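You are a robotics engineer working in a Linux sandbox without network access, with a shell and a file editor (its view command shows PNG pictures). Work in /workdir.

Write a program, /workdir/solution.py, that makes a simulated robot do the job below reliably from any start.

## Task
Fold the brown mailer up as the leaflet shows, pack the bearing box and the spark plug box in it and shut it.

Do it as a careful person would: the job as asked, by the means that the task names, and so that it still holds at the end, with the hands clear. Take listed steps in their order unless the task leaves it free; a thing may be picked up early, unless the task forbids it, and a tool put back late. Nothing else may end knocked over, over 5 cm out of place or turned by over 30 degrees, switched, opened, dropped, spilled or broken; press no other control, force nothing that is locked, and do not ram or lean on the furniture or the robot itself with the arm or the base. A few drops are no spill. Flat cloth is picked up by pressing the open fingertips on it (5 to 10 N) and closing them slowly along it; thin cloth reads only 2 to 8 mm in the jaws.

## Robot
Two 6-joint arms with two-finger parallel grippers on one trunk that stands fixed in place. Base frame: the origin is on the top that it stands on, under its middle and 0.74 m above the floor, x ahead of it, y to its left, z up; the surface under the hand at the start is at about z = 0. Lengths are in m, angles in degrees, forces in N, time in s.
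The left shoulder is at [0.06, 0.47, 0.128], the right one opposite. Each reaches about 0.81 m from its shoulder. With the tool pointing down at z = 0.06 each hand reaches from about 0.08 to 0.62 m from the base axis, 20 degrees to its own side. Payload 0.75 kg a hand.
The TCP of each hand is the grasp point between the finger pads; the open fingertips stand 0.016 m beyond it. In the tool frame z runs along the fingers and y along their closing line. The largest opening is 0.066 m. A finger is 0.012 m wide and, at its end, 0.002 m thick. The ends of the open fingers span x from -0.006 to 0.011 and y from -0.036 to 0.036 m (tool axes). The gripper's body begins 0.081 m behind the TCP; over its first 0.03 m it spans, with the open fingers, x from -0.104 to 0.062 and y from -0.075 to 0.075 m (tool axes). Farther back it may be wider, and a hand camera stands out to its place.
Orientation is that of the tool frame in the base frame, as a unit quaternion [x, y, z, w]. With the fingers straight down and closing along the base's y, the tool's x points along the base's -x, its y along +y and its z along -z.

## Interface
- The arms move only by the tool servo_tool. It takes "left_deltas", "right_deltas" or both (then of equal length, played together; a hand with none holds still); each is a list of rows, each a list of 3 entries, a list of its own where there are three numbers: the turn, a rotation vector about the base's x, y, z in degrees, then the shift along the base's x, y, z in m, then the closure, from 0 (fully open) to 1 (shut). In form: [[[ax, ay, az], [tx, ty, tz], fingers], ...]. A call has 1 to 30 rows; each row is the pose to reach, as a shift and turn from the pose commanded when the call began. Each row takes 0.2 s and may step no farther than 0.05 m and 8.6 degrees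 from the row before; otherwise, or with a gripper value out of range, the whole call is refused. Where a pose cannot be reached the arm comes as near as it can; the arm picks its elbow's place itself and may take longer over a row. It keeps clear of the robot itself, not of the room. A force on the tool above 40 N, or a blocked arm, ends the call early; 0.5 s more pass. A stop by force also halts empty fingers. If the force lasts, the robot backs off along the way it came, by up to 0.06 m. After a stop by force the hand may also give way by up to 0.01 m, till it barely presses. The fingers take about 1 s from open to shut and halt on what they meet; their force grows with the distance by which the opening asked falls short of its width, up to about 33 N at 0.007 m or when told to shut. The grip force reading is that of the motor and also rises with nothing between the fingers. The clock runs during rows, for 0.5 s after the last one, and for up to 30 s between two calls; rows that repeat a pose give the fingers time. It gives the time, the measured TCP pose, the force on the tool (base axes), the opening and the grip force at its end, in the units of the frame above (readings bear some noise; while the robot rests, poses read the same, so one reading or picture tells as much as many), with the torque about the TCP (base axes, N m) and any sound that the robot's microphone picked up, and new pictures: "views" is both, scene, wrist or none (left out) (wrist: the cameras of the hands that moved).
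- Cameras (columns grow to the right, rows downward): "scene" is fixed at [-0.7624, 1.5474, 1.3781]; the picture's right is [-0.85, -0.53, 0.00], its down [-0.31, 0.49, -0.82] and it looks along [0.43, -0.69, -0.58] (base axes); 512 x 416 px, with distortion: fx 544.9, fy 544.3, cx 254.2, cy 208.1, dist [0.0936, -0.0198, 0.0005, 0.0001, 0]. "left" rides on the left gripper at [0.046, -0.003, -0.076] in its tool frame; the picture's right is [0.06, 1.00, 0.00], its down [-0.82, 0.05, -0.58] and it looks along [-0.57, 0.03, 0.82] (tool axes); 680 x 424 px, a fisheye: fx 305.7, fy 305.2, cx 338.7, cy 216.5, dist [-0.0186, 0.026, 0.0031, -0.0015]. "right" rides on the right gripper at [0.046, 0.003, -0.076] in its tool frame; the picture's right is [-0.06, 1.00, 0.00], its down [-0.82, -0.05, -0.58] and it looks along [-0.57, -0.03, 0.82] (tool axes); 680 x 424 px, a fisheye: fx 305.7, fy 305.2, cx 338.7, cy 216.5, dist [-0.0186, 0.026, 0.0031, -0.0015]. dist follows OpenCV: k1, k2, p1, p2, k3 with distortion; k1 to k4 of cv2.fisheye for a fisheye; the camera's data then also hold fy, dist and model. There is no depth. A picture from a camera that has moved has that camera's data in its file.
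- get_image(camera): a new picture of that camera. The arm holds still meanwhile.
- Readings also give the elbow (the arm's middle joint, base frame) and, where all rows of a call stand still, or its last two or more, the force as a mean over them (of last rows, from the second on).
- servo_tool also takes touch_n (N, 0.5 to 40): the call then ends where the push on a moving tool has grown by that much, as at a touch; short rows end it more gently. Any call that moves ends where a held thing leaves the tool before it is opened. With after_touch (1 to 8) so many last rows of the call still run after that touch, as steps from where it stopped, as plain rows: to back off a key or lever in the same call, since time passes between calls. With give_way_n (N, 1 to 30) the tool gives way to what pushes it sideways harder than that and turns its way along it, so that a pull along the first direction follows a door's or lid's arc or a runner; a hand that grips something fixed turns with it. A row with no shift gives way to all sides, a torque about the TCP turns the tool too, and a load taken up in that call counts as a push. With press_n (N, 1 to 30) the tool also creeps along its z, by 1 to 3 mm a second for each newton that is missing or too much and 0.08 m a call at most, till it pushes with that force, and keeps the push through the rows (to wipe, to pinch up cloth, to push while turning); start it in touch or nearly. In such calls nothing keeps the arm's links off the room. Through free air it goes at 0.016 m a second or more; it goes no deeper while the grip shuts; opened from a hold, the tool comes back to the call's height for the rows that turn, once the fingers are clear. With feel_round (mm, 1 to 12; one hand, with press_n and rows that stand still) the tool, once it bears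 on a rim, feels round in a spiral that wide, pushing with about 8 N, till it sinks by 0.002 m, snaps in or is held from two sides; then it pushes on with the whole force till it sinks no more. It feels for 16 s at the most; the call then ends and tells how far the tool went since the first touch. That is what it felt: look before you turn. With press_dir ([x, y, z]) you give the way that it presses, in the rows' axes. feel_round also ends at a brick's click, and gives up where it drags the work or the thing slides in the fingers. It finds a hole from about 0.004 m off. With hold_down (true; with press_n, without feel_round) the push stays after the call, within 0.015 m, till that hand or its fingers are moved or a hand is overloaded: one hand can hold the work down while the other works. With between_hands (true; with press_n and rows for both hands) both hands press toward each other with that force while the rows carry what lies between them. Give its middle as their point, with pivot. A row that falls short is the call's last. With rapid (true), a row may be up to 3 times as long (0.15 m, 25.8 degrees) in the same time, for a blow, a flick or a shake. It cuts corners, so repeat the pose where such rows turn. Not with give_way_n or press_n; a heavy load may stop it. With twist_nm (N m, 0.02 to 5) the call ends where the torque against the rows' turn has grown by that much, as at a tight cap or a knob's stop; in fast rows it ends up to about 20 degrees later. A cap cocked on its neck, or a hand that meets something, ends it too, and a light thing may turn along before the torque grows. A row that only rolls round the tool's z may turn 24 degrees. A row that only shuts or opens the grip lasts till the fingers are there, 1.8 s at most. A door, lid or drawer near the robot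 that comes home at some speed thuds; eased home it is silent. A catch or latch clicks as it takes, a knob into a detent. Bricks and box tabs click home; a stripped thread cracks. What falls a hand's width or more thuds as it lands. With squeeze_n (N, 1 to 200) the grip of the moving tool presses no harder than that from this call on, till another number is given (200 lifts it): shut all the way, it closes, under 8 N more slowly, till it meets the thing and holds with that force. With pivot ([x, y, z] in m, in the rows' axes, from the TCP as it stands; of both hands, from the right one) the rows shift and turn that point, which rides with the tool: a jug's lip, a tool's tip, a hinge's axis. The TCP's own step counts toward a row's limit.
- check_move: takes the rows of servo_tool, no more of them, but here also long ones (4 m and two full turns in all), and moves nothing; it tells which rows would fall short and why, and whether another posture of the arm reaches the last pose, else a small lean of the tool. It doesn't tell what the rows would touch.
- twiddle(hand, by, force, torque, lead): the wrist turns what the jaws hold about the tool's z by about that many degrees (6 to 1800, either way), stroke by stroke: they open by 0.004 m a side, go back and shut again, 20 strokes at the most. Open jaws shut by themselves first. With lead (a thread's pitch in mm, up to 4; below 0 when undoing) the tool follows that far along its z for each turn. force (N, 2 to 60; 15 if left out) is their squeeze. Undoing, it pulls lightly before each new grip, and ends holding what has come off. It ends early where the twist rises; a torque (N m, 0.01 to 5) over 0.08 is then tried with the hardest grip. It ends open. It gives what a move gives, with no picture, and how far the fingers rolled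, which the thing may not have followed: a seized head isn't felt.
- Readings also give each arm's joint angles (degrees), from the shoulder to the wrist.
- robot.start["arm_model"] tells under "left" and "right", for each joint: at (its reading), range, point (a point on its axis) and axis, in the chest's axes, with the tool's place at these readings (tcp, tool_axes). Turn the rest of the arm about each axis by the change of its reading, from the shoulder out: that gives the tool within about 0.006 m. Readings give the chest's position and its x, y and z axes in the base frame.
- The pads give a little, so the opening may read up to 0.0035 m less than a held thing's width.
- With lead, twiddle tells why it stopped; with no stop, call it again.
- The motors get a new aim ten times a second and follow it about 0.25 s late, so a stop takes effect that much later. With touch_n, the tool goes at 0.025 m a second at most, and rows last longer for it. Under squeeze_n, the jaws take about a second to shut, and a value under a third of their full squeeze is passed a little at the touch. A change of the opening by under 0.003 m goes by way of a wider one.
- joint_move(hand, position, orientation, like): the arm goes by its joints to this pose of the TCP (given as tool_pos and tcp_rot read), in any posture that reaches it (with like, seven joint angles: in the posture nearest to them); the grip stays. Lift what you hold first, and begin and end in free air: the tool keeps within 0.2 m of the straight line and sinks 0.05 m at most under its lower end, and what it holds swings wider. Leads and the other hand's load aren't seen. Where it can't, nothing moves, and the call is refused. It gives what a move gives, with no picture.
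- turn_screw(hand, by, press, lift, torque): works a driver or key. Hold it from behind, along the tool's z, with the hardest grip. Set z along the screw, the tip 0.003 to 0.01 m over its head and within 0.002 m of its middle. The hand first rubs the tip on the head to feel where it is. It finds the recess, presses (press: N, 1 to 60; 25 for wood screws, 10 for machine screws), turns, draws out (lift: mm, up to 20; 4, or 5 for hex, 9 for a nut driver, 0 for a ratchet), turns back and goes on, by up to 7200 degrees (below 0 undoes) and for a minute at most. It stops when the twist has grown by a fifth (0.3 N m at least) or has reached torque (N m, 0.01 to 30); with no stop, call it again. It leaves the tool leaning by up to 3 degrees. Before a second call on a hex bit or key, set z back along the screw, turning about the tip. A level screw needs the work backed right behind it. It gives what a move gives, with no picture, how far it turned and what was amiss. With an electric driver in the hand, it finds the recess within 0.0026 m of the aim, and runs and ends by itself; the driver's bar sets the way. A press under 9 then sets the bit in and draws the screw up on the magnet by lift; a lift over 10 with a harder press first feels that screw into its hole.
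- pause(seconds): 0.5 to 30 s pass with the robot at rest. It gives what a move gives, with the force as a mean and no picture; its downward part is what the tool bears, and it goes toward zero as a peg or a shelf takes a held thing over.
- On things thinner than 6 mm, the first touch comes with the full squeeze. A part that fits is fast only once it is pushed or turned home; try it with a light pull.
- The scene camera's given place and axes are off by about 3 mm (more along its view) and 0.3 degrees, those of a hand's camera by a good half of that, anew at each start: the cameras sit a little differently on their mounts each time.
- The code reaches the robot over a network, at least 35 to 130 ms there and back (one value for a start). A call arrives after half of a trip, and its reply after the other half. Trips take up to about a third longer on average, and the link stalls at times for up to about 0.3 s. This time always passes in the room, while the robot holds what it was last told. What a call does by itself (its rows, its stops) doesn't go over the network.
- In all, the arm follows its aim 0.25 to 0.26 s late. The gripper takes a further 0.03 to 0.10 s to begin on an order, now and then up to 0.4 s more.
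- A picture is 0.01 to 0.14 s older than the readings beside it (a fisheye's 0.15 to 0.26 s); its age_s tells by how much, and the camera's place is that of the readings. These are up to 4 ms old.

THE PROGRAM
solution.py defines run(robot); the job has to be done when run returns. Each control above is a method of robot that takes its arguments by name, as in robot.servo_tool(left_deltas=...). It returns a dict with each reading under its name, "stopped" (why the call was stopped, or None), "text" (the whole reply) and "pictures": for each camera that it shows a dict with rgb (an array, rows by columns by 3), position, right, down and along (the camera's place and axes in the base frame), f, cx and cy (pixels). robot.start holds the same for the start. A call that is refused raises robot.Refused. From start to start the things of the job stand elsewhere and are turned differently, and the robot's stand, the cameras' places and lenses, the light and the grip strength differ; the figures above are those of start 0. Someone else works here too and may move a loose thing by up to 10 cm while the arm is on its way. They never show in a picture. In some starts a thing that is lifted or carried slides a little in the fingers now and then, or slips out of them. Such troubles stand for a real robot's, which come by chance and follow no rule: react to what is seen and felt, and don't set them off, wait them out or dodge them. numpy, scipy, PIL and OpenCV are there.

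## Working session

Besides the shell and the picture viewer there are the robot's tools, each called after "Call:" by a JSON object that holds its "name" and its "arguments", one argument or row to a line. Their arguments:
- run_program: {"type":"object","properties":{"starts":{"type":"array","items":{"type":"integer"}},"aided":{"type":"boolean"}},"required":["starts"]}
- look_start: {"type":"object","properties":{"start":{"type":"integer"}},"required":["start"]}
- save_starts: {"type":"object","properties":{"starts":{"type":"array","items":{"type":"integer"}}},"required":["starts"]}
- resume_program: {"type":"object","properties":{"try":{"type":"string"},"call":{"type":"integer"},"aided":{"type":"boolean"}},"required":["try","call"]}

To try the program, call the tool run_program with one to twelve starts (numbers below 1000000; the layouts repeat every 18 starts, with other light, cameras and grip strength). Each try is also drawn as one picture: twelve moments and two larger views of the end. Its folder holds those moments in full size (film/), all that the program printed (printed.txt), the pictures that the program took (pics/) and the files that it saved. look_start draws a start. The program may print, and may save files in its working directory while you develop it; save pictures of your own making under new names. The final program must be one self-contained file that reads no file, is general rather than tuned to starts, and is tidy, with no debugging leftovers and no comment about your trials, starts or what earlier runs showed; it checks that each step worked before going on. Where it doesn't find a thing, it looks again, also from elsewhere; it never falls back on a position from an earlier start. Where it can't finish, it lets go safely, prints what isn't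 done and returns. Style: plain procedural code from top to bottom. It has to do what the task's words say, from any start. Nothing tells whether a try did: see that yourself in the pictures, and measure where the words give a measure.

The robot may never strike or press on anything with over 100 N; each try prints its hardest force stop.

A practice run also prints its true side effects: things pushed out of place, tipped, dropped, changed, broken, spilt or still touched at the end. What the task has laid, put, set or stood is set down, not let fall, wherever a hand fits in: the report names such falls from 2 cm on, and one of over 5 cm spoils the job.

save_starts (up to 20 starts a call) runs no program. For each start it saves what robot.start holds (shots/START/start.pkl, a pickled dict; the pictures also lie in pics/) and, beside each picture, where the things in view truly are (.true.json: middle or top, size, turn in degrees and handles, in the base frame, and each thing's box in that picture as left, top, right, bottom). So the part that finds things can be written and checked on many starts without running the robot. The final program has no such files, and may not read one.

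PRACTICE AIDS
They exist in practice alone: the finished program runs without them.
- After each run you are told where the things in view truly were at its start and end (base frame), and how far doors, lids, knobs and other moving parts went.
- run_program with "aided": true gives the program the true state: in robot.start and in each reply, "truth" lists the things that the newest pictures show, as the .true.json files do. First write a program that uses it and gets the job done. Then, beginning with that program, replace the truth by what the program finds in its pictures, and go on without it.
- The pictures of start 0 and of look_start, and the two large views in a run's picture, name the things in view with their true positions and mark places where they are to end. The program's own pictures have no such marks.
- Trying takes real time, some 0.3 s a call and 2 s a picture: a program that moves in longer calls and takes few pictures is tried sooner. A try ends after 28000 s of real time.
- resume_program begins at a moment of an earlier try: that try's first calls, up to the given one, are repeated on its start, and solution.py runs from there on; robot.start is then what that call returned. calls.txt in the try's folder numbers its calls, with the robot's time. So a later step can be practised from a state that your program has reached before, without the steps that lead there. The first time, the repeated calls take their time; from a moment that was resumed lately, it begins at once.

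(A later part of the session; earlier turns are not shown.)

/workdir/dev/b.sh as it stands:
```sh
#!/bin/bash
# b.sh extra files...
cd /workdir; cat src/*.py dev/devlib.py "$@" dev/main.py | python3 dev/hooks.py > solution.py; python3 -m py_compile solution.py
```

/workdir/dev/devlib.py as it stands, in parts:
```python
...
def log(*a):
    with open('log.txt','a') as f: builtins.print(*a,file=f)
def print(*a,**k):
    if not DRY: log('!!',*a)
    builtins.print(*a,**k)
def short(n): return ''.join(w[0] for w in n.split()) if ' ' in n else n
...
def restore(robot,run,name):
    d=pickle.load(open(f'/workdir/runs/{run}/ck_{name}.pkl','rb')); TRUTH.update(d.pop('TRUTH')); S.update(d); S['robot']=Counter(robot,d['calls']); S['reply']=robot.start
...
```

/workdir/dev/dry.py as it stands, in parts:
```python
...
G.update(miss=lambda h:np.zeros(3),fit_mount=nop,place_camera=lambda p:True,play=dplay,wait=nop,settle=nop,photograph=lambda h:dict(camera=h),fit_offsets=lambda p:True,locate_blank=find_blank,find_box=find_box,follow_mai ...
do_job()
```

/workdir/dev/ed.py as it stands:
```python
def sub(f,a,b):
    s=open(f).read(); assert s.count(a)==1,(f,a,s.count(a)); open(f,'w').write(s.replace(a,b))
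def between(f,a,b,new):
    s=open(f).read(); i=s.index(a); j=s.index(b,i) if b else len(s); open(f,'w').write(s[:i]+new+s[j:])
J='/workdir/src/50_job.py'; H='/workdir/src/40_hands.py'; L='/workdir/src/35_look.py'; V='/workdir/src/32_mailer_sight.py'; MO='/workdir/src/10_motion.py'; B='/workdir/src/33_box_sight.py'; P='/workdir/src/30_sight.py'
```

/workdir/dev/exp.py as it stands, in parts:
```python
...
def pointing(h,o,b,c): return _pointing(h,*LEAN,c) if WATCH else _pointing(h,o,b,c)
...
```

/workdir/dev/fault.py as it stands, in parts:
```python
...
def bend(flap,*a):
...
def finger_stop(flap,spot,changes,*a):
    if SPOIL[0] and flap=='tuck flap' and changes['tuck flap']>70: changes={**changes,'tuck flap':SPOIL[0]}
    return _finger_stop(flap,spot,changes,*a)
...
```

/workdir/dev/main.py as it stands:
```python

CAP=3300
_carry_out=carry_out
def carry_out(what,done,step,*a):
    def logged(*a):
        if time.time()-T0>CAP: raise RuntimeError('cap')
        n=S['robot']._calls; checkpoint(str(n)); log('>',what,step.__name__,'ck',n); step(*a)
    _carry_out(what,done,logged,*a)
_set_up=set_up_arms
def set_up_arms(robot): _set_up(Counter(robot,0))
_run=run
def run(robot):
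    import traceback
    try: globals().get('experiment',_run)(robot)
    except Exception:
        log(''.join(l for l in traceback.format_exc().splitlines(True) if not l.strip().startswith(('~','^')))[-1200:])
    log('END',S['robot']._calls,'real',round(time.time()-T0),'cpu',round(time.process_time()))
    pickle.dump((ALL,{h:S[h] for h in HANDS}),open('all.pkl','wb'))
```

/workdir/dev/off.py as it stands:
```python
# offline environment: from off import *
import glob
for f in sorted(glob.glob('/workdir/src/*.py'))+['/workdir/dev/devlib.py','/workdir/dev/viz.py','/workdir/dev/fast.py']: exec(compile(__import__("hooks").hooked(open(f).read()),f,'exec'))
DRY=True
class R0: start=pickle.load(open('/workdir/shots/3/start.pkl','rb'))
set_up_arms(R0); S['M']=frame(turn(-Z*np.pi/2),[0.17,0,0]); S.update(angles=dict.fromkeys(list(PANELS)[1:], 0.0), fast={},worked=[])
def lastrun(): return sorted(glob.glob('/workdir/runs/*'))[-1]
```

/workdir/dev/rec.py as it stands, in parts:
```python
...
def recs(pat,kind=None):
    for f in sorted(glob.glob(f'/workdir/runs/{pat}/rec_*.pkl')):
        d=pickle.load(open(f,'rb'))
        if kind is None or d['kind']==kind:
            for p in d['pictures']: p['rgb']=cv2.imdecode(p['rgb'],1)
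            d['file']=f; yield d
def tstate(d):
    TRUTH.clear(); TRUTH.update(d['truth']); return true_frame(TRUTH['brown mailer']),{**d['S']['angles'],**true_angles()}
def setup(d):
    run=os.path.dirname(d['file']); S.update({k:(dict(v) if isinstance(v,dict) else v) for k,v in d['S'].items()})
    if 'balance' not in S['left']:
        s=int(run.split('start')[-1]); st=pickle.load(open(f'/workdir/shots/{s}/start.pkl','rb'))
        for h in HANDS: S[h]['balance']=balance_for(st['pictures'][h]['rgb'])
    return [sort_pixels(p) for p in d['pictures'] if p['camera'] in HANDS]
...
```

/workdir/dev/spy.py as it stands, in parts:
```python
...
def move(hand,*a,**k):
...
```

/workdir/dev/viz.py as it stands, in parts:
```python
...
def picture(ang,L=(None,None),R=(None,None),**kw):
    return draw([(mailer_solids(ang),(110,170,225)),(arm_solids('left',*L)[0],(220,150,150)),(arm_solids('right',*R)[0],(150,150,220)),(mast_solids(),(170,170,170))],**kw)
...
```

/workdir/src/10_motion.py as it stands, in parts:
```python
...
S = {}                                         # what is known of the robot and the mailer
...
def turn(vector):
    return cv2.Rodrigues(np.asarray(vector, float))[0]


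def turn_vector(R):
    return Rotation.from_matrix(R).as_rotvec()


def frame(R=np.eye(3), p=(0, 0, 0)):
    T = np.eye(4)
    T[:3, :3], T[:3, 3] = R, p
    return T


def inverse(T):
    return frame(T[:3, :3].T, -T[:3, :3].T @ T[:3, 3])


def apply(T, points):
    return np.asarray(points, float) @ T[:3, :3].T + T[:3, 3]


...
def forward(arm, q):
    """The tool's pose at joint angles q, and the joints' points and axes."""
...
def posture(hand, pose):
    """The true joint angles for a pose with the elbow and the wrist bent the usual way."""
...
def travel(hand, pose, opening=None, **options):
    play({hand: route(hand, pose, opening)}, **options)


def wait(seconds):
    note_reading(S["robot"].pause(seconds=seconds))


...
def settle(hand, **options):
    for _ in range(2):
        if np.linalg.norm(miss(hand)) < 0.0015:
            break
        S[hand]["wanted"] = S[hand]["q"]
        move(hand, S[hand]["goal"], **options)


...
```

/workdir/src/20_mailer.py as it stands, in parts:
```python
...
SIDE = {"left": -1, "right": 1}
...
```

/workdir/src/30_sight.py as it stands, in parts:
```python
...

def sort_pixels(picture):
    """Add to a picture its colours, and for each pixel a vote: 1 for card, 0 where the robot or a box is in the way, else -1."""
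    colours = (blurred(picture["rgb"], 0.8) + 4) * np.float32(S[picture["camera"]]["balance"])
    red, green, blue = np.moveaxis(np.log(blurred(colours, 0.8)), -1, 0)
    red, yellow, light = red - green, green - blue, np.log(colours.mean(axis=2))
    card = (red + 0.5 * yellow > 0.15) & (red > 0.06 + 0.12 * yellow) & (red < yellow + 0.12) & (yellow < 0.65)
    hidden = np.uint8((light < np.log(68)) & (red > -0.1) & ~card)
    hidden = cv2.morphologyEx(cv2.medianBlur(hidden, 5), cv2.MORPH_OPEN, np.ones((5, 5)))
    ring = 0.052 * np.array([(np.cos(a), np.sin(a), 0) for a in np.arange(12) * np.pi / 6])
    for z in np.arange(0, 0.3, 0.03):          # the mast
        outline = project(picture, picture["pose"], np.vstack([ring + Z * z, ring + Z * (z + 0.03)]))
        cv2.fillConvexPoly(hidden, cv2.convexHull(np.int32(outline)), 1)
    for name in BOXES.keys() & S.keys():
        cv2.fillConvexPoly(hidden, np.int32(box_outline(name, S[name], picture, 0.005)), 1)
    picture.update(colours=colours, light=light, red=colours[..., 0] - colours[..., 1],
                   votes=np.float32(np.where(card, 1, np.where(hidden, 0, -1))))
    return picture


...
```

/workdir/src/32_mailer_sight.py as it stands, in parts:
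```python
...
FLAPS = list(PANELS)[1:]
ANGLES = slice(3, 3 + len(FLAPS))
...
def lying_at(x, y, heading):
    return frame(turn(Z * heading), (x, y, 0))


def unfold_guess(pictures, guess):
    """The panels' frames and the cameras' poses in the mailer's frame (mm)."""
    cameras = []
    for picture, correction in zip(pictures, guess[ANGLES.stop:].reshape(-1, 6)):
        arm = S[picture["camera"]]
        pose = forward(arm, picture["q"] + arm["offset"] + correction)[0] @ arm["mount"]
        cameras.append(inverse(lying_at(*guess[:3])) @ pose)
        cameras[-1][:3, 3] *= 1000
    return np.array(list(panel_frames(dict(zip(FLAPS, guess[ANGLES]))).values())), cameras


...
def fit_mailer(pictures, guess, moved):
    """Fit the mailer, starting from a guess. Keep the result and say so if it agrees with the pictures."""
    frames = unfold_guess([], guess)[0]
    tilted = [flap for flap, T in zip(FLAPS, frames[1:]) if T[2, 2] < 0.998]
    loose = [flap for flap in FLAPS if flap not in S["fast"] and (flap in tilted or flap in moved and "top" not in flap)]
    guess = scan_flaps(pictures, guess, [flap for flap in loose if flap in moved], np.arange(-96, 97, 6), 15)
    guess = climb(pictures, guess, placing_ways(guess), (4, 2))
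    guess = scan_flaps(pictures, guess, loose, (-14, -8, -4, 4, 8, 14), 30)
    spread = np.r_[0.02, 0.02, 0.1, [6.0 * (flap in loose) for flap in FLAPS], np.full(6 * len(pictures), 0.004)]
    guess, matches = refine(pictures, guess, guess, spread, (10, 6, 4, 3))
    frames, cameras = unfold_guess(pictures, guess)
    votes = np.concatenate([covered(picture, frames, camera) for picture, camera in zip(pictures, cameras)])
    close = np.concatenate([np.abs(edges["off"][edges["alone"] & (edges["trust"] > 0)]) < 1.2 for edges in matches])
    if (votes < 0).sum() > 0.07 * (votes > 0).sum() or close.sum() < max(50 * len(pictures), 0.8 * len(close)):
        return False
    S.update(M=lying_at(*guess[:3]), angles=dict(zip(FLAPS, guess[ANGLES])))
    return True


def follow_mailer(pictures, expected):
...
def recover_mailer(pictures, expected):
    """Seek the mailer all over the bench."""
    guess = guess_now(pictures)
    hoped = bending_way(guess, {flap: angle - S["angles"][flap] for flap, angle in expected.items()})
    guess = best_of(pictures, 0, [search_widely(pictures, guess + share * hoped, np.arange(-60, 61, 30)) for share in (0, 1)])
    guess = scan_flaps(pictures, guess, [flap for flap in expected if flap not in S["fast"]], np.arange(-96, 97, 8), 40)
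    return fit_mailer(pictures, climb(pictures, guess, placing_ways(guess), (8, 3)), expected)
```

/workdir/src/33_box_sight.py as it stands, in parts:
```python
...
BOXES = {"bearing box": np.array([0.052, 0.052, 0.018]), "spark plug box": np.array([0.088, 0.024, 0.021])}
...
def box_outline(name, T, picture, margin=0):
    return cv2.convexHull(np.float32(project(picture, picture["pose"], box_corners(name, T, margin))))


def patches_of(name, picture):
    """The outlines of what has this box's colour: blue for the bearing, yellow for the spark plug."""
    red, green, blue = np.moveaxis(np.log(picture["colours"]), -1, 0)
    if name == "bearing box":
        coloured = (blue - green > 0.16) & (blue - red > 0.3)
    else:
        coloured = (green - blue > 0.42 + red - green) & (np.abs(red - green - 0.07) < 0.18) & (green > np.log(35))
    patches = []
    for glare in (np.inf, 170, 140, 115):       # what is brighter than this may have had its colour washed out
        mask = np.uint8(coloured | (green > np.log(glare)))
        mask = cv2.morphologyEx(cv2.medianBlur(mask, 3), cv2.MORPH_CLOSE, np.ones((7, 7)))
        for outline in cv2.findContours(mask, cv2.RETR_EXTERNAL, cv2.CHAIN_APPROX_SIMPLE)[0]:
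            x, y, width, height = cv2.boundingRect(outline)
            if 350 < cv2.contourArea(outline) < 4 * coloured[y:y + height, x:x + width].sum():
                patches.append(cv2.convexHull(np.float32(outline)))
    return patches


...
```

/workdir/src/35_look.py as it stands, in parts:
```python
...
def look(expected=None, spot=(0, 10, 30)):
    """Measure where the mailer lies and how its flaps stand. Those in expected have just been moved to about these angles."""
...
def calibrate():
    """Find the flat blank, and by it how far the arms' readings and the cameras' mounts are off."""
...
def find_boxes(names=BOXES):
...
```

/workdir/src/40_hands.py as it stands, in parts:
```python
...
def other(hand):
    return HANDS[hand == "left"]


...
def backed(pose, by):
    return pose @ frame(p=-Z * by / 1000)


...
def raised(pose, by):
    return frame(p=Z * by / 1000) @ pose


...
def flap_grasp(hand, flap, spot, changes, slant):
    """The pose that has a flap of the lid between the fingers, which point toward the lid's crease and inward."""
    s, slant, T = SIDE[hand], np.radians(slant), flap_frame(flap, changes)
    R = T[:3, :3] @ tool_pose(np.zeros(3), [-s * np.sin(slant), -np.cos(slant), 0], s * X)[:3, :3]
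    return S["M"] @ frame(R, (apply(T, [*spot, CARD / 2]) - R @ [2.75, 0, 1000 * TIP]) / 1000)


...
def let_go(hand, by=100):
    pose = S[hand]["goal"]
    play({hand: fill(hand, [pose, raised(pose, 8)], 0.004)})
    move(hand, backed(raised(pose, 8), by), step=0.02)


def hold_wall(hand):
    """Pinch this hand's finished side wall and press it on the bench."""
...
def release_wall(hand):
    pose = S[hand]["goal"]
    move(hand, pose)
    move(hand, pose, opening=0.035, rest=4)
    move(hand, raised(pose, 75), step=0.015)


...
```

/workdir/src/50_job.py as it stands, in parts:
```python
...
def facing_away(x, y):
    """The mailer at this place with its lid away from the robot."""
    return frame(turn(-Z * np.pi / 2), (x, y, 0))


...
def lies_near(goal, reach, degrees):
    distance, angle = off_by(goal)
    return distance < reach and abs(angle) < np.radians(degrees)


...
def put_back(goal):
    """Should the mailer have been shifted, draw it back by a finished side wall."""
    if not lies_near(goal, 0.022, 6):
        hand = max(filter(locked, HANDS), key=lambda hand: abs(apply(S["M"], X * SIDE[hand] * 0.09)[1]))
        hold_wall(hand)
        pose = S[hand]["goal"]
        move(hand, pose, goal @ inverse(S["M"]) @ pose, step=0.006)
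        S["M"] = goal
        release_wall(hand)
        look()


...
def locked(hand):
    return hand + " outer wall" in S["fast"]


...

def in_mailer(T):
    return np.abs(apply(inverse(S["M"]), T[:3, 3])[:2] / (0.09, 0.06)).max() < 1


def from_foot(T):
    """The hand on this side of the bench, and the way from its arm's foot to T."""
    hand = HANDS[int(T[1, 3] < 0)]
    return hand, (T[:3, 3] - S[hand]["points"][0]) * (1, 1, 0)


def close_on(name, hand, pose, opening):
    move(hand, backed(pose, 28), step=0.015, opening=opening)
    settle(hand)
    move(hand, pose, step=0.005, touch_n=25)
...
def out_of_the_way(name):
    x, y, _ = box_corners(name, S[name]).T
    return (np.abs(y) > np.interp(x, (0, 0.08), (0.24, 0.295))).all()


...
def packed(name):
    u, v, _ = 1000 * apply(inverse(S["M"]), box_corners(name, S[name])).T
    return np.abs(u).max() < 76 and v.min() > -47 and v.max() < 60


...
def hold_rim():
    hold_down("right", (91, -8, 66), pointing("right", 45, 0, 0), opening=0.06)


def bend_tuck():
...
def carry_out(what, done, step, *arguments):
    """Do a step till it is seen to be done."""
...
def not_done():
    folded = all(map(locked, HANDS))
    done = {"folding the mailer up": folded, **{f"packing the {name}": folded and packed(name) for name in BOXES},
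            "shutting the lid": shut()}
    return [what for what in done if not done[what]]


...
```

```bash
cd /workdir; cat > /tmp/e1.py <<'E'
import sys; sys.path.insert(0,'/workdir/dev')
from ed import *
sub(P,'''def sort_pixels(picture):''','''def box_coloured(colours):
    """For each box, the pixels that have its colour: blue for the bearing, yellow for the spark plug."""
    red, green, blue = np.moveaxis(np.log(colours), -1, 0)
    return {"bearing box": (blue - green > 0.16) & (blue - red > 0.3),
            "spark plug box": (green - blue > 0.42 + red - green) & (np.abs(red - green - 0.07) < 0.18) & (green > np.log(35))}


def sort_pixels(picture):''')
sub(P,'''        cv2.fillConvexPoly(hidden, np.int32(box_outline(name, S[name], picture, 0.005)), 1)
''','''        cv2.fillConvexPoly(hidden, np.int32(box_outline(name, S[name], picture, 0.005)), 1)
        if in_mailer(S[name]):                 # it may have moved along with the mailer
            hidden |= cv2.dilate(np.uint8(box_coloured(colours)[name]), np.ones((3, 3)))
''')
between(B,'def patches_of','    patches = []','''def patches_of(name, picture):
    """The outlines of what has this box's colour."""
    coloured = box_coloured(picture["colours"])[name]
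''')
sub(B,'coloured | (green > np.log(glare))','coloured | (picture["colours"][..., 1] > glare)')
sub(J,'''def in_mailer(T):
    return np.abs(apply(inverse(S["M"]), T[:3, 3])[:2] / (0.09, 0.06)).max() < 1


''','')
sub(V,'''def unfold_guess(''','''def in_mailer(T):
    return np.abs(apply(inverse(S["M"]), T[:3, 3])[:2] / (0.09, 0.06)).max() < 1


def note_place(M):
    """Keep where the mailer now lies. What is in it has moved along."""
    for name in BOXES.keys() & S.keys():
        if in_mailer(S[name]):
            S[name] = M @ inverse(S["M"]) @ S[name]
    S["M"] = M


def unfold_guess(''')
sub(V,'''    S.update(M=lying_at(*guess[:3]), angles=dict(zip(FLAPS, guess[ANGLES])))
''','''    note_place(lying_at(*guess[:3]))
    S["angles"] = dict(zip(FLAPS, guess[ANGLES]))
''')
sub(J,'''        S["M"] = goal
        release_wall''','''        note_place(goal)
        release_wall''')
E
python3 /tmp/e1.py; cat > dev/t61.py <<'E'
from rec import *
import off,time
for pat,lo in [(a,0) for a in sys.argv[1:]]:
  for d in recs(pat,'follow'):
    P=setup(d)
    if not any(n in S and in_mailer(S[n]) for n in BOXES): continue
    M,A=tstate(d); ex=d['args'][0]
    ok=follow_mailer(P,ex); k='f'
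    if not ok: ok=recover_mailer(P,ex); k='R'
    D=inverse(M)@S['M']; f=S['fit']; err={short(n):(round(S['angles'][n]),round(A[n])) for n in FLAPS if abs(S['angles'][n]-A[n])>7 and 'top' not in n and n not in S['fast']}
    print(d['file'].split('/')[-2:],d['tag'],k,ok,(D[:2,3]*1000).round(),round(np.degrees(turn_vector(D[:3,:3])[2]),1),f'{f[1]*100:.0f}% {f[2]}/{f[3]}',err,[packed(n) for n in BOXES])
E
cd dev; (OMP_NUM_THREADS=1 python3 t61.py 084_start59 084_start56 > /tmp/a.txt 2>&1 & OMP_NUM_THREADS=1 python3 t61.py 084_start66 084_start58 > /tmp/b.txt 2>&1; wait); cat /tmp/a.txt /tmp/b.txt | sed 's/np.//g' | cut -c1-200
```

```text
['084_start59', 'rec_0558_036.pkl'] follow_mailer f True [0. 1.] -1.0 2% 364/370 {} [True_, False_]
['084_start59', 'rec_0571_037.pkl'] follow_mailer f True [1. 0.] -0.4 2% 328/336 {} [True_, False_]
['084_start59', 'rec_0589_040.pkl'] follow_mailer f True [1. 1.] -0.4 2% 342/352 {} [True_, True_]
['084_start59', 'rec_0601_041.pkl'] follow_mailer f True [ 0. -1.] -0.7 2% 334/342 {} [True_, True_]
['084_start59', 'rec_0604_042.pkl'] follow_mailer f True [0. 0.] -0.7 3% 321/333 {} [True_, True_]
['084_start59', 'rec_0607_043.pkl'] follow_mailer f True [ 1. -1.] -0.7 2% 341/346 {} [True_, True_]
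['084_start56', 'rec_0541_035.pkl'] follow_mailer f True [-2. -1.] 0.1 1% 330/340 {} [True_, False_]
['084_start56', 'rec_0560_038.pkl'] follow_mailer f True [-2. -1.] 0.5 2% 341/353 {} [True_, False_]
['084_start56', 'rec_0577_041.pkl'] follow_mailer f True [-2. -1.] 0.2 1% 329/341 {} [True_, True_]
['084_start56', 'rec_0588_042.pkl'] follow_mailer f True [-2. -1.] 0.4 2% 353/363 {} [True_, True_]
['084_start56', 'rec_0601_043.pkl'] follow_mailer f True [-2. -1.] 0.6 1% 326/338 {} [True_, True_]
['084_start56', 'rec_0626_044.pkl'] follow_mailer f True [-1. -1.] 0.4 2% 359/372 {} [True_, True_]
['084_start56', 'rec_0647_045.pkl'] follow_mailer f True [-2. -1.] 0.7 2% 368/379 {} [True_, True_]
['084_start56', 'rec_0672_046.pkl'] follow_mailer f True [-1. -1.] 0.5 2% 369/381 {} [True_, True_]
['084_start56', 'rec_0694_047.pkl'] follow_mailer f True [-1. -1.] 0.3 2% 368/378 {} [True_, True_]
['084_start56', 'rec_0715_048.pkl'] follow_mailer f True [-2. -1.] 0.4 2% 358/373 {} [True_, True_]
['084_start56', 'rec_0746_049.pkl'] follow_mailer f True [-1. -1.] 0.7 2% 312/318 {'llw': (105, 94), 'rlw': (102, 94)} [True_, True_]
['084_start56', 'rec_0778_050.pkl'] follow_mailer f True [-2. -2.] 0.5 1% 301/305 {'llw': (108, 93), 'rlw': (106, 94)} [True_, True_]
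['084_start56', 'rec_0792_051.pkl'] follow_mailer f True [-1. -1.] 0.3 2% 319/322 {'llw': (110, 93), 'rlw': (101, 94)} [True_, True_]
['084_start56', 'rec_0824_052.pkl'] follow_mailer f True [-2. -1.] -0.1 2% 319/326 {'llw': (105, 93), 'rlw': (107, 94)} [True_, True_]
['084_start56', 'rec_0839_053.pkl'] follow_mailer f True [-1. -1.] 0.4 2% 361/374 {'llw': (102, 93), 'rlw': (110, 94)} [True_, True_]
['084_start66', 'rec_0473_027.pkl'] follow_mailer f True [1. 4.] -0.4 2% 334/347 {} [True_, False_]
['084_start66', 'rec_0492_030.pkl'] follow_mailer f True [1. 4.] -0.5 2% 325/337 {} [True_, True_]
['084_start66', 'rec_0503_031.pkl'] follow_mailer f True [0. 4.] -0.1 3% 315/322 {} [True_, True_]
['084_start66', 'rec_0506_032.pkl'] follow_mailer f True [0. 4.] -0.2 3% 318/325 {} [True_, True_]
['084_start66', 'rec_0509_033.pkl'] follow_mailer f True [1. 3.] -0.0 3% 307/311 {} [True_, True_]
['084_start58', 'rec_0515_034.pkl'] follow_mailer f True [-1. -1.] 0.2 1% 315/324 {} [True_, False_]
['084_start58', 'rec_0533_037.pkl'] follow_mailer f True [-1. -1.] 0.2 1% 313/323 {} [True_, True_]
['084_start58', 'rec_0544_038.pkl'] follow_mailer f True [-2. -1.] -0.2 2% 323/330 {} [True_, True_]
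['084_start58', 'rec_0557_039.pkl'] follow_mailer f True [-1. -2.] 0.1 1% 310/315 {} [True_, True_]
['084_start58', 'rec_0582_040.pkl'] follow_mailer f True [-2. -1.] -0.2 2% 349/357 {} [True_, True_]
['084_start58', 'rec_0604_041.pkl'] follow_mailer f True [-2. -1.] -0.0 2% 342/351 {} [True_, True_]
['084_start58', 'rec_0627_042.pkl'] follow_mailer f True [-2. -1.] -0.0 2% 364/372 {} [True_, True_]
['084_start58', 'rec_0650_043.pkl'] follow_mailer f True [-2. -2.] -0.0 2% 353/362 {} [True_, True_]
['084_start58', 'rec_0672_044.pkl'] follow_mailer f True [-2. -1.] -0.2 2% 337/345 {} [True_, True_]
['084_start58', 'rec_0704_045.pkl'] follow_mailer f True [-1. -2.] -0.2 1% 298/302 {'llw': (101, 92), 'rlw': (102, 92)} [True_, True_]
['084_start58', 'rec_0735_046.pkl'] follow_mailer f True [-2. -2.] 0.0 1% 322/327 {'llw': (104, 92), 'rlw': (110, 92)} [True_, True_]
['084_start58', 'rec_0764_047.pkl'] follow_mailer f True [-1. -2.] -0.5 2% 328/332 {'llw': (101, 91), 'rlw': (108, 92)} [True_, False_]
['084_start58', 'rec_0796_048.pkl'] follow_mailer f True [-2. -2.] -0.4 1% 327/332 {'llw': (110, 91), 'rlw': (104, 92)} [True_, False_]
```

```bash
cd /workdir; cat > /tmp/e2.py <<'E'
import sys; sys.path.insert(0,'/workdir/dev')
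from ed import *
between(J,'def bend_wing(hand):','def flatten_wing','''def turn_flap(hand, at, begin, farthest, end, seconds):
    """Turn a flap between loosely shut fingers, which spares the creases behind it. at gives the grasp for an angle."""
    travel(hand, backed(at(begin), 70), 0.04)
    move(hand, at(begin), step=0.012)
    settle(hand)
    move(hand, at(begin), opening=0.004, rest=4)
    move(hand, *map(at, np.linspace(begin, farthest, 8)), step=0.01)
    wait(seconds)
    move(hand, *map(at, np.linspace(farthest, end, 4)[1:]), step=0.01, opening=0.012)
    move(hand, at(end), opening=0.03, rest=2)
    move(hand, backed(at(end), 65), step=0.015)


def bend_wing(hand):
    wing, angles = hand + " lid wing", S["angles"]

    def at(angle):
        lid = np.interp(angle - angles[wing], (0, 30), (angles["lid"], 84 - angles["back wall"]))
        return flap_grasp(hand, wing, (112 * SIDE[hand], 183), {"lid": lid, wing: angle}, 30)

    hold_wall(other(hand))
    turn_flap(hand, at, angles[wing], 115, 65, 3)
    release_wall(other(hand))
    look({wing: 63, "lid": 10}, spot=(0, 30, 90))


''')
between(J,'def bend_tuck():','# ---------------------------------------------------------------- the job','''def bend_tuck():
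    angles = S["angles"]

    def at(angle):
        lid = np.interp(angle - angles["tuck flap"], (0, 60), (angles["lid"], 87 - angles["back wall"]))
        return flap_grasp("left", "tuck flap", (-20, 247), {"lid": lid, "tuck flap": angle}, 15)

    hold_rim()
    turn_flap("left", at, angles["tuck flap"], 100, 55, 5)
    let_go("right")
    look({"tuck flap": 47, "lid": 11}, spot=(0, 30, 110))


def lid_gap():
    """By how many degrees the lid stands open."""
    return 180 - S["angles"]["back wall"] - S["angles"]["lid"]


def shut():
    return lid_gap() < 6


def tucked_in():
    return lid_gap() < 22 and S["angles"]["tuck flap"] > 70


def open_lid():
    """Bend a half-shut lid back by the end of its tuck flap."""
    def at(lid):
        return flap_grasp("left", "tuck flap", (-58, 250), {"lid": lid}, 65)

    hold_rim()
    turn_flap("left", at, S["angles"]["lid"], -20, 15, 5)
    let_go("right")
    look({"lid": 18}, spot=(0, 30, 110))


def shut_lid():
    """One finger keeps the tuck flap bent and leads it behind the front wall; the other then presses the lid down."""
    level, gap, tuck = 180 - S["angles"]["back wall"], lid_gap(), S["angles"]["tuck flap"]
    hooked = 100 + np.clip(S["angles"]["back wall"] + S["angles"]["front wall"] - 170, 0, 10)

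    def leaning(front):
        return turn(X * np.radians(max(front, -15))) @ pointing("left", 25, 0, 0)

    def on_tuck(gap, tuck, force=3.3, depth=38, slant=45, off=2):
        return finger_stop("tuck flap", (20, 229.2 + depth), {"lid": level - gap, "tuck flap": tuck},
                           leaning(slant - gap), -Y, 0.056, force, off)

    def on_lid(gap, front, force, v=184):
        return finger_stop("lid", (20, v), {"lid": level - gap}, leaning(front), Y, 0.062, force, 2)

    hold_rim()
    if tucked_in():
        travel("left", raised(on_lid(16, 9, 0, 178)[0], 50), 0.062)
    else:
        begin = on_tuck(gap, tuck, 0, 44, 55, 18)
        travel("left", raised(begin[0], 28), 0.056)
        move("left", begin, step=0.012)
        settle("left")
        move("left", on_tuck(gap - 3, tuck + 15, 2, 44, 52), on_tuck(gap - 11, max(80, tuck + 20), 3.3, 42, 48), step=0.004)
        for gap in np.linspace(gap - 15, 20, 5):
            move("left", on_tuck(gap, hooked), step=0.005)
    move("left", on_lid(16, 9, 4, 178), on_lid(9, 2, 6), on_lid(0, 0, 8), on_lid(-1, 0, 12), step=0.004)
    wait(3)
    move("left", on_lid(0, 0, 0), step=0.005)
    move("left", backed(S["left"]["goal"], 90), step=0.012)
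    let_go("right")
    look({"lid": level, "tuck flap": 84})


''')
between(J,'def do_job():','def not_done','''def close_up():
    if not tucked_in():
        carry_out("open the lid again", lambda: lid_gap() > 55, open_lid)
        for hand in ("right", "left"):
            bend(hand + " lid wing", 45, bend_wing, hand)
            bend(hand + " lid wing", 84, flatten_wing, hand)
        bend("tuck flap", 38, bend_tuck)
    shut_lid()


def do_job():
    calibrate()
    find_boxes()
    for name in BOXES:
        carry_out(f"move the {name} aside", lambda: out_of_the_way(name), put_aside, name)
    carry_out("turn the blank round", lambda: lies_near(facing_away(0.13, 0.02), 0.07, 14), place, 0.13, 0)
    bend("back wall", 20, start_back_wall)
    bend("front wall", 72, raise_front_wall)
    bend("back wall", 72, raise_back_wall)
    for hand in ("right", "left"):
        for end in ("back", "front"):
            bend(f"{hand} {end} ear", 72, fold_ear, hand, end)
    for hand in ("right", "left"):
        carry_out(f"lock the {hand} side", lambda: locked(hand), lock_side, hand)
    for name in BOXES:
        carry_out(f"pack the {name}", lambda: packed(name), pack, name)
    carry_out("shut the lid", shut, close_up)


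''')
E
python3 /tmp/e2.py; cd dev; sed 's/^do_job()$/do_job(); print("AGAIN"); S["angles"].update({"lid":54,"tuck flap":42,"back wall":91}); os.environ["ALL"]="1"; os.environ["EVERY"]="1"; open_lid(); shut_lid();S["angles"].update({"lid":78}); shut_lid()/' dry.py > dry2.py; OMP_NUM_THREADS=1 python3 dry2.py 3 2>&1 | grep -v "^. slide_blank" | tail -62 | cut -c1-200
```

```text
r carry 487 carry root+1/riw:7@11 [  74   22   80  -12   74 -103]
l carry 487 carry root-1/liw:7@11 [  74   21   82  -12   73 -103]
l shut_lid 646 look finger+1/tf:-7@14 [ 69 -16 112  -1  72   1]
AGAIN
r hold_rim 575 hold_down  [ 40 -16 133  52  43 -83]
r hold_rim 575 hold_down  [ 50   0 131  68  29 -96]
r hold_rim 575 hold_down  [ 51   2 131  71  28 -98]
l turn_flap 526 turn_flap  [  85   13  161 -160   87   81]
l turn_flap 527 turn_flap  [  79   16  147 -166   77   80]
l turn_flap 529 turn_flap finger+1/tf:7@100 [  79   16  147 -166   77   80]
UNREACH left turn_flap 530 8 22 [  68.   -3.  142. -174.   41.  108.]
```

```bash
cd /workdir/dev; cat > t62.py <<'E'
from off import *
S['M']=facing_away(0.25,0.01); S['angles'].update({'back wall':91,'front wall':90,'tuck flap':42})
for flip in (0,1):
  for slant in (15,30,45,60,75,90):
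    out=[]
    for lid in (65,54,35,15,-5,-20):
        T=flap_grasp('left','tuck flap',(-58,250),{'lid':lid},slant)
        if flip: T=T@frame(turn(Z*np.pi))
        q,b=posture('left',T); q2,b2=posture('left',backed(T,70))
        pts=forward(S['left'],q2)[1]
        out.append(('X' if max(b,b2)>0.002 else ' ')+' '.join('%d'%x for x in np.degrees(q)[[1,3,4,5]])+' m%d'%(1000*np.hypot(*pts[4,:2])))
    print(flip,slant,' | '.join(out))
print(np.degrees(S['left']['limits']).round())
E
OMP_NUM_THREADS=1 python3 t62.py
```

```text
0 15  41 -100 104 61 m159 |  30 -96 94 57 m160 |  14 -86 76 44 m147 |  3 -67 60 23 m141 |  2 -37 53 -6 m190 |  7 -13 58 -27 m264
0 30  36 -114 99 66 m214 |  24 -110 87 64 m214 |  6 -102 64 54 m209 |  -3 -81 42 33 m213 |  -4 -34 32 -10 m254 |  0 0 40 -40 m314
0 45  31 -132 97 70 m268 |  19 -130 82 71 m268 |  1 -126 55 68 m268 |  -8 -112 25 58 m281 |  -8 -7 10 -39 m319 |  -2 33 26 -74 m368
0 60  27 -156 94 72 m317 |  15 -156 79 77 m318 |  0 -159 51 89 m323 | X-9 -173 25 117 m341 |  -7 111 18 -162 m378 |  -1 82 29 -125 m418
0 75  22 -5 -87 -106 m361 |  13 173 76 85 m363 |  1 164 56 109 m372 |  -3 144 44 144 m393 |  -1 120 43 -173 m426 |  3 107 47 -152 m457
0 90  18 145 78 79 m398 |  13 143 73 94 m402 |  6 135 67 122 m415 |  5 127 65 150 m436 |  8 120 65 173 m462 |  12 116 67 -165 m485
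1 15  41 -100 104 -117 m159 |  30 -96 94 -122 m160 |  14 -86 76 -135 m148 |  3 -67 59 -156 m141 |  2 -37 53 173 m190 |  7 -13 58 152 m264
1 30  36 -114 99 -113 m214 |  24 -111 87 -115 m214 |  6 -102 64 -125 m209 |  -3 -81 42 -146 m213 |  -4 -34 32 169 m255 |  0 0 40 139 m314
1 45  31 -132 97 -109 m268 |  19 -130 82 -108 m268 |  1 -126 55 -111 m269 |  -8 -113 25 -120 m281 |  -8 -7 10 140 m320 |  -2 33 26 105 m368
1 60  27 -156 94 -107 m317 |  15 -156 79 -102 m318 |  0 -159 51 -90 m323 |  -9 0 -25 117 m341 |  -7 111 18 17 m378 |  -1 83 30 54 m418
1 75 X22 173 87 -106 m361 |  13 173 76 -94 m363 |  1 163 56 -70 m373 |  -3 143 44 -35 m393 |  -1 120 43 3 m426 |  3 107 47 27 m457
1 90  18 145 78 -100 m398 |  13 142 73 -85 m402 |  6 135 67 -57 m415 |  5 127 65 -29 m436 |  8 120 65 -2 m462 |  12 116 67 14 m485
[[-174.  -29.    3. -174. -104. -174.]
 [ 174.   69.  177.  174.  125.  174.]]
```

```bash
cd /workdir; python3 - <<'E'
import sys; sys.path.insert(0,'/workdir/dev')
from ed import *
sub(J,'(-58, 250), {"lid": lid}, 65)','(-20, 247), {"lid": lid}, 30)')
sub(J,'by the end of its tuck flap','by its tuck flap')
E
cd dev; OMP_NUM_THREADS=1 python3 dry2.py 3 2>&1 | sed -n '/AGAIN/,$p' | cut -c1-200 | grep ":" ; cd ..; cat > dev/lid_exp.py <<'E'
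def experiment(robot):
    restore(robot,'084_start58','704')
    carry_out("shut the lid", shut, close_up); log('done',not_done())
E
dev/b.sh dev/aided.py dev/spy.py dev/lid_exp.py
```

```text
l turn_flap 526 turn_flap bracket/mast:-17@95 bracket/mastfoot:-14@100 [ 109   29  125 -103   90   60]
l turn_flap 527 turn_flap bracket/mast:-25@67 bracket/mastfoot:-14@17 [  98   29  120 -112   84   58]
l turn_flap 529 turn_flap bracket/mast:-10@100 bracket/mastfoot:-9@100 finger-1/tf:6@100 [  98   29  120 -112   84   58]
l turn_flap 530 turn_flap bracket/mast:-10@5 bracket/mastfoot:-9@5 root-1/tf:-2@18 [ 60   9  91  -4  42 -34]
l shut_lid 638 shut_lid finger-1/tf:-13@59 finger+1/lid:-5@94 [ 61  22  78  24  65 -33]
l shut_lid 640 shut_lid root-1/tf:-5@100 finger+1/lid:-4@100 [ 61  23  80  24  62 -35]
l shut_lid 640 shut_lid finger+1/lid:-3@33 rail/tf:-3@100 [ 65  20  86  15  53 -31]
l shut_lid 640 shut_lid rail/tf:-10@100 root+1/lid:-7@100 [ 70  18  92   4  45 -24]
l shut_lid 640 shut_lid rail/tf:-10@33 root+1/lid:-1@33 [ 74  17  96 -11  39 -12]
l shut_lid 640 shut_lid rail/tf:-9@33 [ 79  18 100 -30  35   3]
l shut_lid 641 shut_lid motor/tf:-19@100 rail/lid:-10@100 cam/llw:5@77 [ 70  20  94  13  42 -28]
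l shut_lid 643 shut_lid motor/tf:-19@100 rail/lid:-10@25 cam/llw:5@100 [ 70  20  94  13  43 -28]
l shut_lid 644 shut_lid motor/tf:-16@12 rail/lid:-8@12 cam/llw:6@12 [ 68   9  95  11  54 -27]
l shut_lid 646 look finger+1/tf:-4@14 [ 69 -16 112  -1  72   1]
l shut_lid 641 shut_lid finger+1/lid:-6@100 [ 70  20  94  13  42 -28]
l shut_lid 643 shut_lid finger+1/lid:-6@25 [ 70  20  94  13  43 -28]
```

Call:
{"name": "resume_program", "arguments": {
  "try": "084_start58",
  "call": 704,
  "aided": true
}}

```text
start 58: the program ran to its end; ended at 2307 s after 294 calls; force stops 5, the hardest at 48 N; side effects: none; picture: runs/086_start58/film.png
truly, at the start (base frame, m): brown mailer middle [0.175, 0.114, 0.002], turned 61.0 degrees; bearing box middle [0.279, 0.446, 0.009], turned -125.0 degrees; brown mailer inside top [0.172, 0.116, 0.003], turned 61.0 degrees; spark plug box middle [0.076, -0.227, 0.011], turned 62.0 degrees; brown mailer right inner wall middle [0.27, 0.283, 0.002], turned to 0.0 degrees (shut 90.0, open 0.0); brown mailer right wall top middle [0.254, 0.253, 0.002], turned to 0.0 degrees (shut 90.0, open 0.0); brown mailer right outer wall middle [0.236, 0.223, 0.002], turned to -0.0 degrees (shut 90.0, open 0.0); brown mailer right back ear middle [0.156, 0.257, 0.002], turned to 0.0 degrees (shut 90.0, open 0.0); brown mailer right front ear middle [0.307, 0.172, 0.002], turned to -0.0 degrees (shut 90.0, open 0.0); brown mailer right lid wing middle [0.075, 0.292, 0.002], turned to 0.0 degrees (shut 90.0, open 0.0); brown mailer back wall middle [0.098, 0.157, 0.002], turned to -0.0 degrees (shut 90.0, open 0.0); brown mailer front wall middle [0.252, 0.071, 0.002], turned to 0.0 degrees (shut 90.0, open 0.0); brown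 mailer lid middle [0.023, 0.2, 0.002], turned to -0.0 degrees (shut 90.0, open 0.0); brown mailer tuck flap middle [-0.049, 0.24, 0.002], turned to -0.0 degrees (shut 90.0, open 0.0)
truly, at the end (base frame, m): brown mailer middle [0.254, 0.023, 0.002], turned -89.0 degrees; bearing box middle [0.253, 0.048, 0.012], turned 92.0 degrees; brown mailer inside top [0.258, 0.023, 0.003], turned -89.0 degrees; spark plug box middle [0.256, -0.015, 0.014], turned -179.0 degrees; brown mailer left lid wing middle [0.249, 0.104, 0.08], turned to 91.2 degrees (shut 90.0, open 0.0); brown mailer left wall top middle [0.252, 0.113, 0.065], turned to 83.1 degrees (shut 90.0, open 0.0); brown mailer tuck flap middle [0.194, 0.021, 0.128], turned to 43.7 degrees (shut 90.0, open 0.0); brown mailer right lid wing middle [0.253, -0.059, 0.08], turned to 91.7 degrees (shut 90.0, open 0.0); brown mailer right wall top middle [0.256, -0.067, 0.065], turned to 83.4 degrees (shut 90.0, open 0.0); brown mailer left outer wall middle [0.251, 0.116, 0.033], turned to 89.6 degrees (shut 90.0, open 0.0); brown mailer lid middle [0.265, 0.023, 0.098], turned to 51.5 degrees (shut 90.0, open 0.0); brown mailer right outer wall middle [0.256, -0.071, 0.033], turned to 89.6 degrees (shut 90.0, open 0.0); brown mailer front wall middle [0.197, 0.022, 0.033], turned to 90.5 degrees (shut 90.0, open 0.0); brown mailer back wall middle [0.31, 0.024, 0.033], turned to 91.1 degrees (shut 90.0, open 0.0)
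truly, parts that move: brown mailer right inner wall turns from 90 (shut) to 0 (open) degrees: 0 at the start, 0 to 102.8 on the way, 95.9 at the end; brown mailer right wall top turns from 90 (shut) to 0 (open) degrees: 0 at the start, -0.4 to 98.1 on the way, 83.4 at the end; brown mailer right outer wall turns from 90 (shut) to 0 (open) degrees: -0 at the start, -0.2 to 90.5 on the way, 89.6 at the end; brown mailer right back ear turns from 90 (shut) to 0 (open) degrees: 0 at the start, -21.6 to 151.8 on the way, 89.5 at the end; brown mailer right front ear turns from 90 (shut) to 0 (open) degrees: -0 at the start, -25.9 to 152.9 on the way, 89.5 at the end; brown mailer right lid wing turns from 90 (shut) to 0 (open) degrees: 0 at the start, 0 to 159.9 on the way, 91.7 at the end; brown mailer back wall turns from 90 (shut) to 0 (open) degrees: -0 at the start, -0 to 145.6 on the way, 91.1 at the end; brown mailer front wall turns from 90 (shut) to 0 (open) degrees: 0 at the start, 0 to 145.8 on the way, 90.5 at the end
approached as far as the arm can: row 1 (row 1: the arm would meet the robot's body; short by 0.011 m and 1.0 degrees)
open the lid again: left hand out of reach, approached as far as the arm can: row 1 (row 1: the arm would meet the robot's body; short by 0.005 m and 0.0 degrees)
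shut the lid: could not open the lid again
open the lid again: left hand out of reach, approached as far as the arm can: row 2 (row 2: the arm would meet the robot's body; short by 0.012 m and 0.0 degrees)
open the lid again: stopped in row 8 (right hand): the force on the tool passed its limit at 46 N (the readings are from after the stop); the commanded pose is now the measured one
open the lid again: stopped in row 8 (right hand): the force on the tool passed its limit at 46 N (the readings are from after the stop); the commanded pose is now the measured one
open the lid again: stopped in row 8 (right hand): the force on the tool passed its limit at 41 N (the readings are from after the stop); the commanded pose is now the measured one
shut the lid: could not open the lid again
open the lid again: left hand out of reach, approached as far as the arm can: row 2 (row 2: the arm would meet the robot's body; short by 0.009 m and 0.0 degrees)
open the lid again: left hand out of reach, approached as far as the arm can: row 2 (row 2: the arm would meet the robot's body; short by 0.011 m and 0.0 degrees)
open the lid again: left hand out of reach, approached as far as the arm can: row 2 (row 2: the arm would meet the robot's body; short by 0.008 m and 0.0 degrees)
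open the lid again: left hand out of reach, approached as far as the arm can: row 2 (row 2: the arm would meet the robot's body; short by 0.011 m and 0.0 degrees)
shut the lid: could not open the lid again
open the lid again: left hand out of reach, approached as far as the arm can: row 2 (row 2: the arm would meet the robot's body; short by 0.004 m and 0.0 degrees)
open the lid again: left hand out of reach, approached as far as the arm can: row 2 (row 2: the arm would meet the robot's body; short by 0.009 m and 0.0 degrees)
open the lid again: stopped in row 8 (right hand): the force on the tool passed its limit at 44 N (the readings are from after the stop); the commanded pose is now the measured one
open the lid again: stopped in row 8 (right hand): the force on the tool passed its limit at 48 N (the readings are from after the stop); the commanded pose is now the measured one
shut the lid: could not open the lid again
```

```bash
cd /workdir; head -40 runs/086_start58/log.txt | cut -c1-220; cat dev/k.py; cat dev/t50.py
```

```text
> shut the lid close_up ck 704
> open the lid again open_lid ck 704
!! open the lid again: left hand out of reach, approached as far as the arm can: row 19 (row 19: the arm would meet the robot's body; short by 0.007 m and 2.0 degrees)
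  carry_out n=719 t=1676 (251,15,-90) e(-0,-1,0.0) [1% 310/314] fw=90? bw=92? lid=52 tf=43 lfe=90 lbe=90? llw=105/92 low=90 lwt=82 liw=98 rfe=90 rbe=90? rlw=106/92 row=90 rwt=82 riw=98
> open the lid again open_lid ck 719
!! open the lid again: left hand out of reach, approached as far as the arm can: row 19 (row 19: the arm would meet the robot's body; short by 0.008 m and 3.0 degrees)
  carry_out n=735 t=1714 (251,16,-90) e(-1,-1,-0.1) [2% 299/303] llw=103/92 rlw=103/92
> open the lid again open_lid ck 735
!! open the lid again: left hand out of reach, approached as far as the arm can: row 1 (row 1: the arm would meet the robot's body; short by 0.011 m and 1.0 degrees)
  carry_out n=751 t=1752 (250,17,-91) e(-1,-1,0.4) [1% 299/303] llw=103/92 rlw=99/92
> open the lid again open_lid ck 751
!! open the lid again: left hand out of reach, approached as far as the arm can: row 1 (row 1: the arm would meet the robot's body; short by 0.005 m and 0.0 degrees)
  carry_out n=768 t=1792 (251,18,-90) e(-1,-1,-0.2) [1% 299/303] llw=102/91 rlw=104/92
!! shut the lid: could not open the lid again
  carry_out n=777 t=1805 (250,18,-90) e(-1,-2,-0.2) [1% 299/302] llw=102/91
> shut the lid close_up ck 777
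> open the lid again open_lid ck 777
!! open the lid again: left hand out of reach, approached as far as the arm can: row 2 (row 2: the arm would meet the robot's body; short by 0.012 m and 0.0 degrees)
  carry_out n=792 t=1842 (250,18,-90) e(-1,-2,-0.0) [1% 312/315] llw=106/91 rlw=104/92
> open the lid again open_lid ck 792
    800  stopped in row 8 (right hand): the force on the tool passed its limit at 46 N (the readings are from after the
!! open the lid again: stopped in row 8 (right hand): the force on the tool passed its limit at 46 N (the readings are from after the stop); the commanded pose is now the measured one
  carry_out n=809 t=1882 (250,18,-90) e(-1,-2,-0.0) [1% 300/303] llw=102/91 rlw=99/92
> open the lid again open_lid ck 809
    817  stopped in row 8 (right hand): the force on the tool passed its limit at 46 N (the readings are from after the
!! open the lid again: stopped in row 8 (right hand): the force on the tool passed its limit at 46 N (the readings are from after the stop); the commanded pose is now the measured one
  carry_out n=826 t=1921 (250,18,-90) e(-0,-2,-0.0) [2% 312/315] llw=105/91
> open the lid again open_lid ck 826
    832  stopped in row 8 (right hand): the force on the tool passed its limit at 41 N (the readings are from after the
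!! open the lid again: stopped in row 8 (right hand): the force on the tool passed its limit at 41 N (the readings are from after the stop); the commanded pose is now the measured one
  carry_out n=841 t=1957 (251,18,-90) e(-1,-1,-0.2) [1% 313/316] llw=103/91
!! shut the lid: could not open the lid again
  carry_out n=850 t=1971 (251,18,-90) e(-1,-1,-0.2) [2% 300/304] llw=102/91 rlw=103/92
> shut the lid close_up ck 850
> open the lid again open_lid ck 850
!! open the lid again: left hand out of reach, approached as far as the arm can: row 2 (row 2: the arm would meet the robot's body; short by 0.009 m and 0.0 degrees)
  carry_out n=867 t=2010 (251,18,-90) e(-1,-1,-0.1) [1% 311/317] rlw=108/92
> open the lid again open_lid ck 867
!! open the lid again: left hand out of reach, approached as far as the arm can: row 2 (row 2: the arm would meet the robot's body; short by 0.011 m and 0.0 degrees)
  carry_out n=883 t=2049 (251,19,-90) e(-1,-2,0.2) [2% 298/302] llw=102/91 rlw=101/92
# k.py run first last : calls with tips and forces
from off import *
run=sorted(glob.glob(f'/workdir/runs/{sys.argv[1]}*'))[-1]; A,arms=pickle.load(open(run+'/all.pkl','rb'))
np.set_printoptions(precision=0)
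for n,k,names,goals,M,r in A:
    if int(sys.argv[2])<=n<=int(sys.argv[3]) and k!='get_image':
        who=[x for x in names if x.split(':')[0] not in('play','move','travel','wait','g')][:2]; o=[]
        for h in (sys.argv[4:] or HANDS):
            q=np.radians(r[h+'_joint angles'])[JOINTS]; T=forward(arms[h],q+arms[h]['offset'])[0]
            o.append(f"{h[0]} {1000*apply(inverse(M)@T,[0.00275,0,TIP])} F{M[:3,:3].T@r[h+'_contact_force']} op{r[h+'_opening']*1000:.0f}/{r[h+'_finger_force']:.0f}"+(f' q{np.degrees(q)}' if os.environ.get('Q') else ''))
        print(n,f"t{r['time']:.0f}",*who,*o,(r['stopped'] or '')[:50],r.get('heard') or '')
from off import *
np.set_printoptions(precision=0,suppress=True,linewidth=200)
for run in sys.argv[1:]:
    run=sorted(glob.glob(f'/workdir/runs/{run}*'))[-1]; A,arms=pickle.load(open(run+'/all.pkl','rb'))
    idx=[i for i,a in enumerate(A) if a[1]!='get_image' and a[5]['stopped'] and 'passed its limit' in a[5]['stopped']]
    for i in idx:
        for n,k,names,goals,M,r in A[i-2:i+1]:
            if k=='get_image': continue
            who=[x for x in names if x.split(':')[0] not in('play','move','travel','wait','g')][:2]
            print(run[-7:],n,*who,(r['stopped'] or '')[:40])
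            for h in HANDS:
                q=np.radians(r[h+'_joint angles'])[JOINTS]; T=forward(arms[h],q+arms[h]['offset'])[0]
                print('    ',h[0],1000*apply(T,[0.00275,0,TIP]),'F',np.array(r[h+'_contact_force']),'q',np.degrees(q),'elbow',1000*np.array(r[h+'_elbow']))
```

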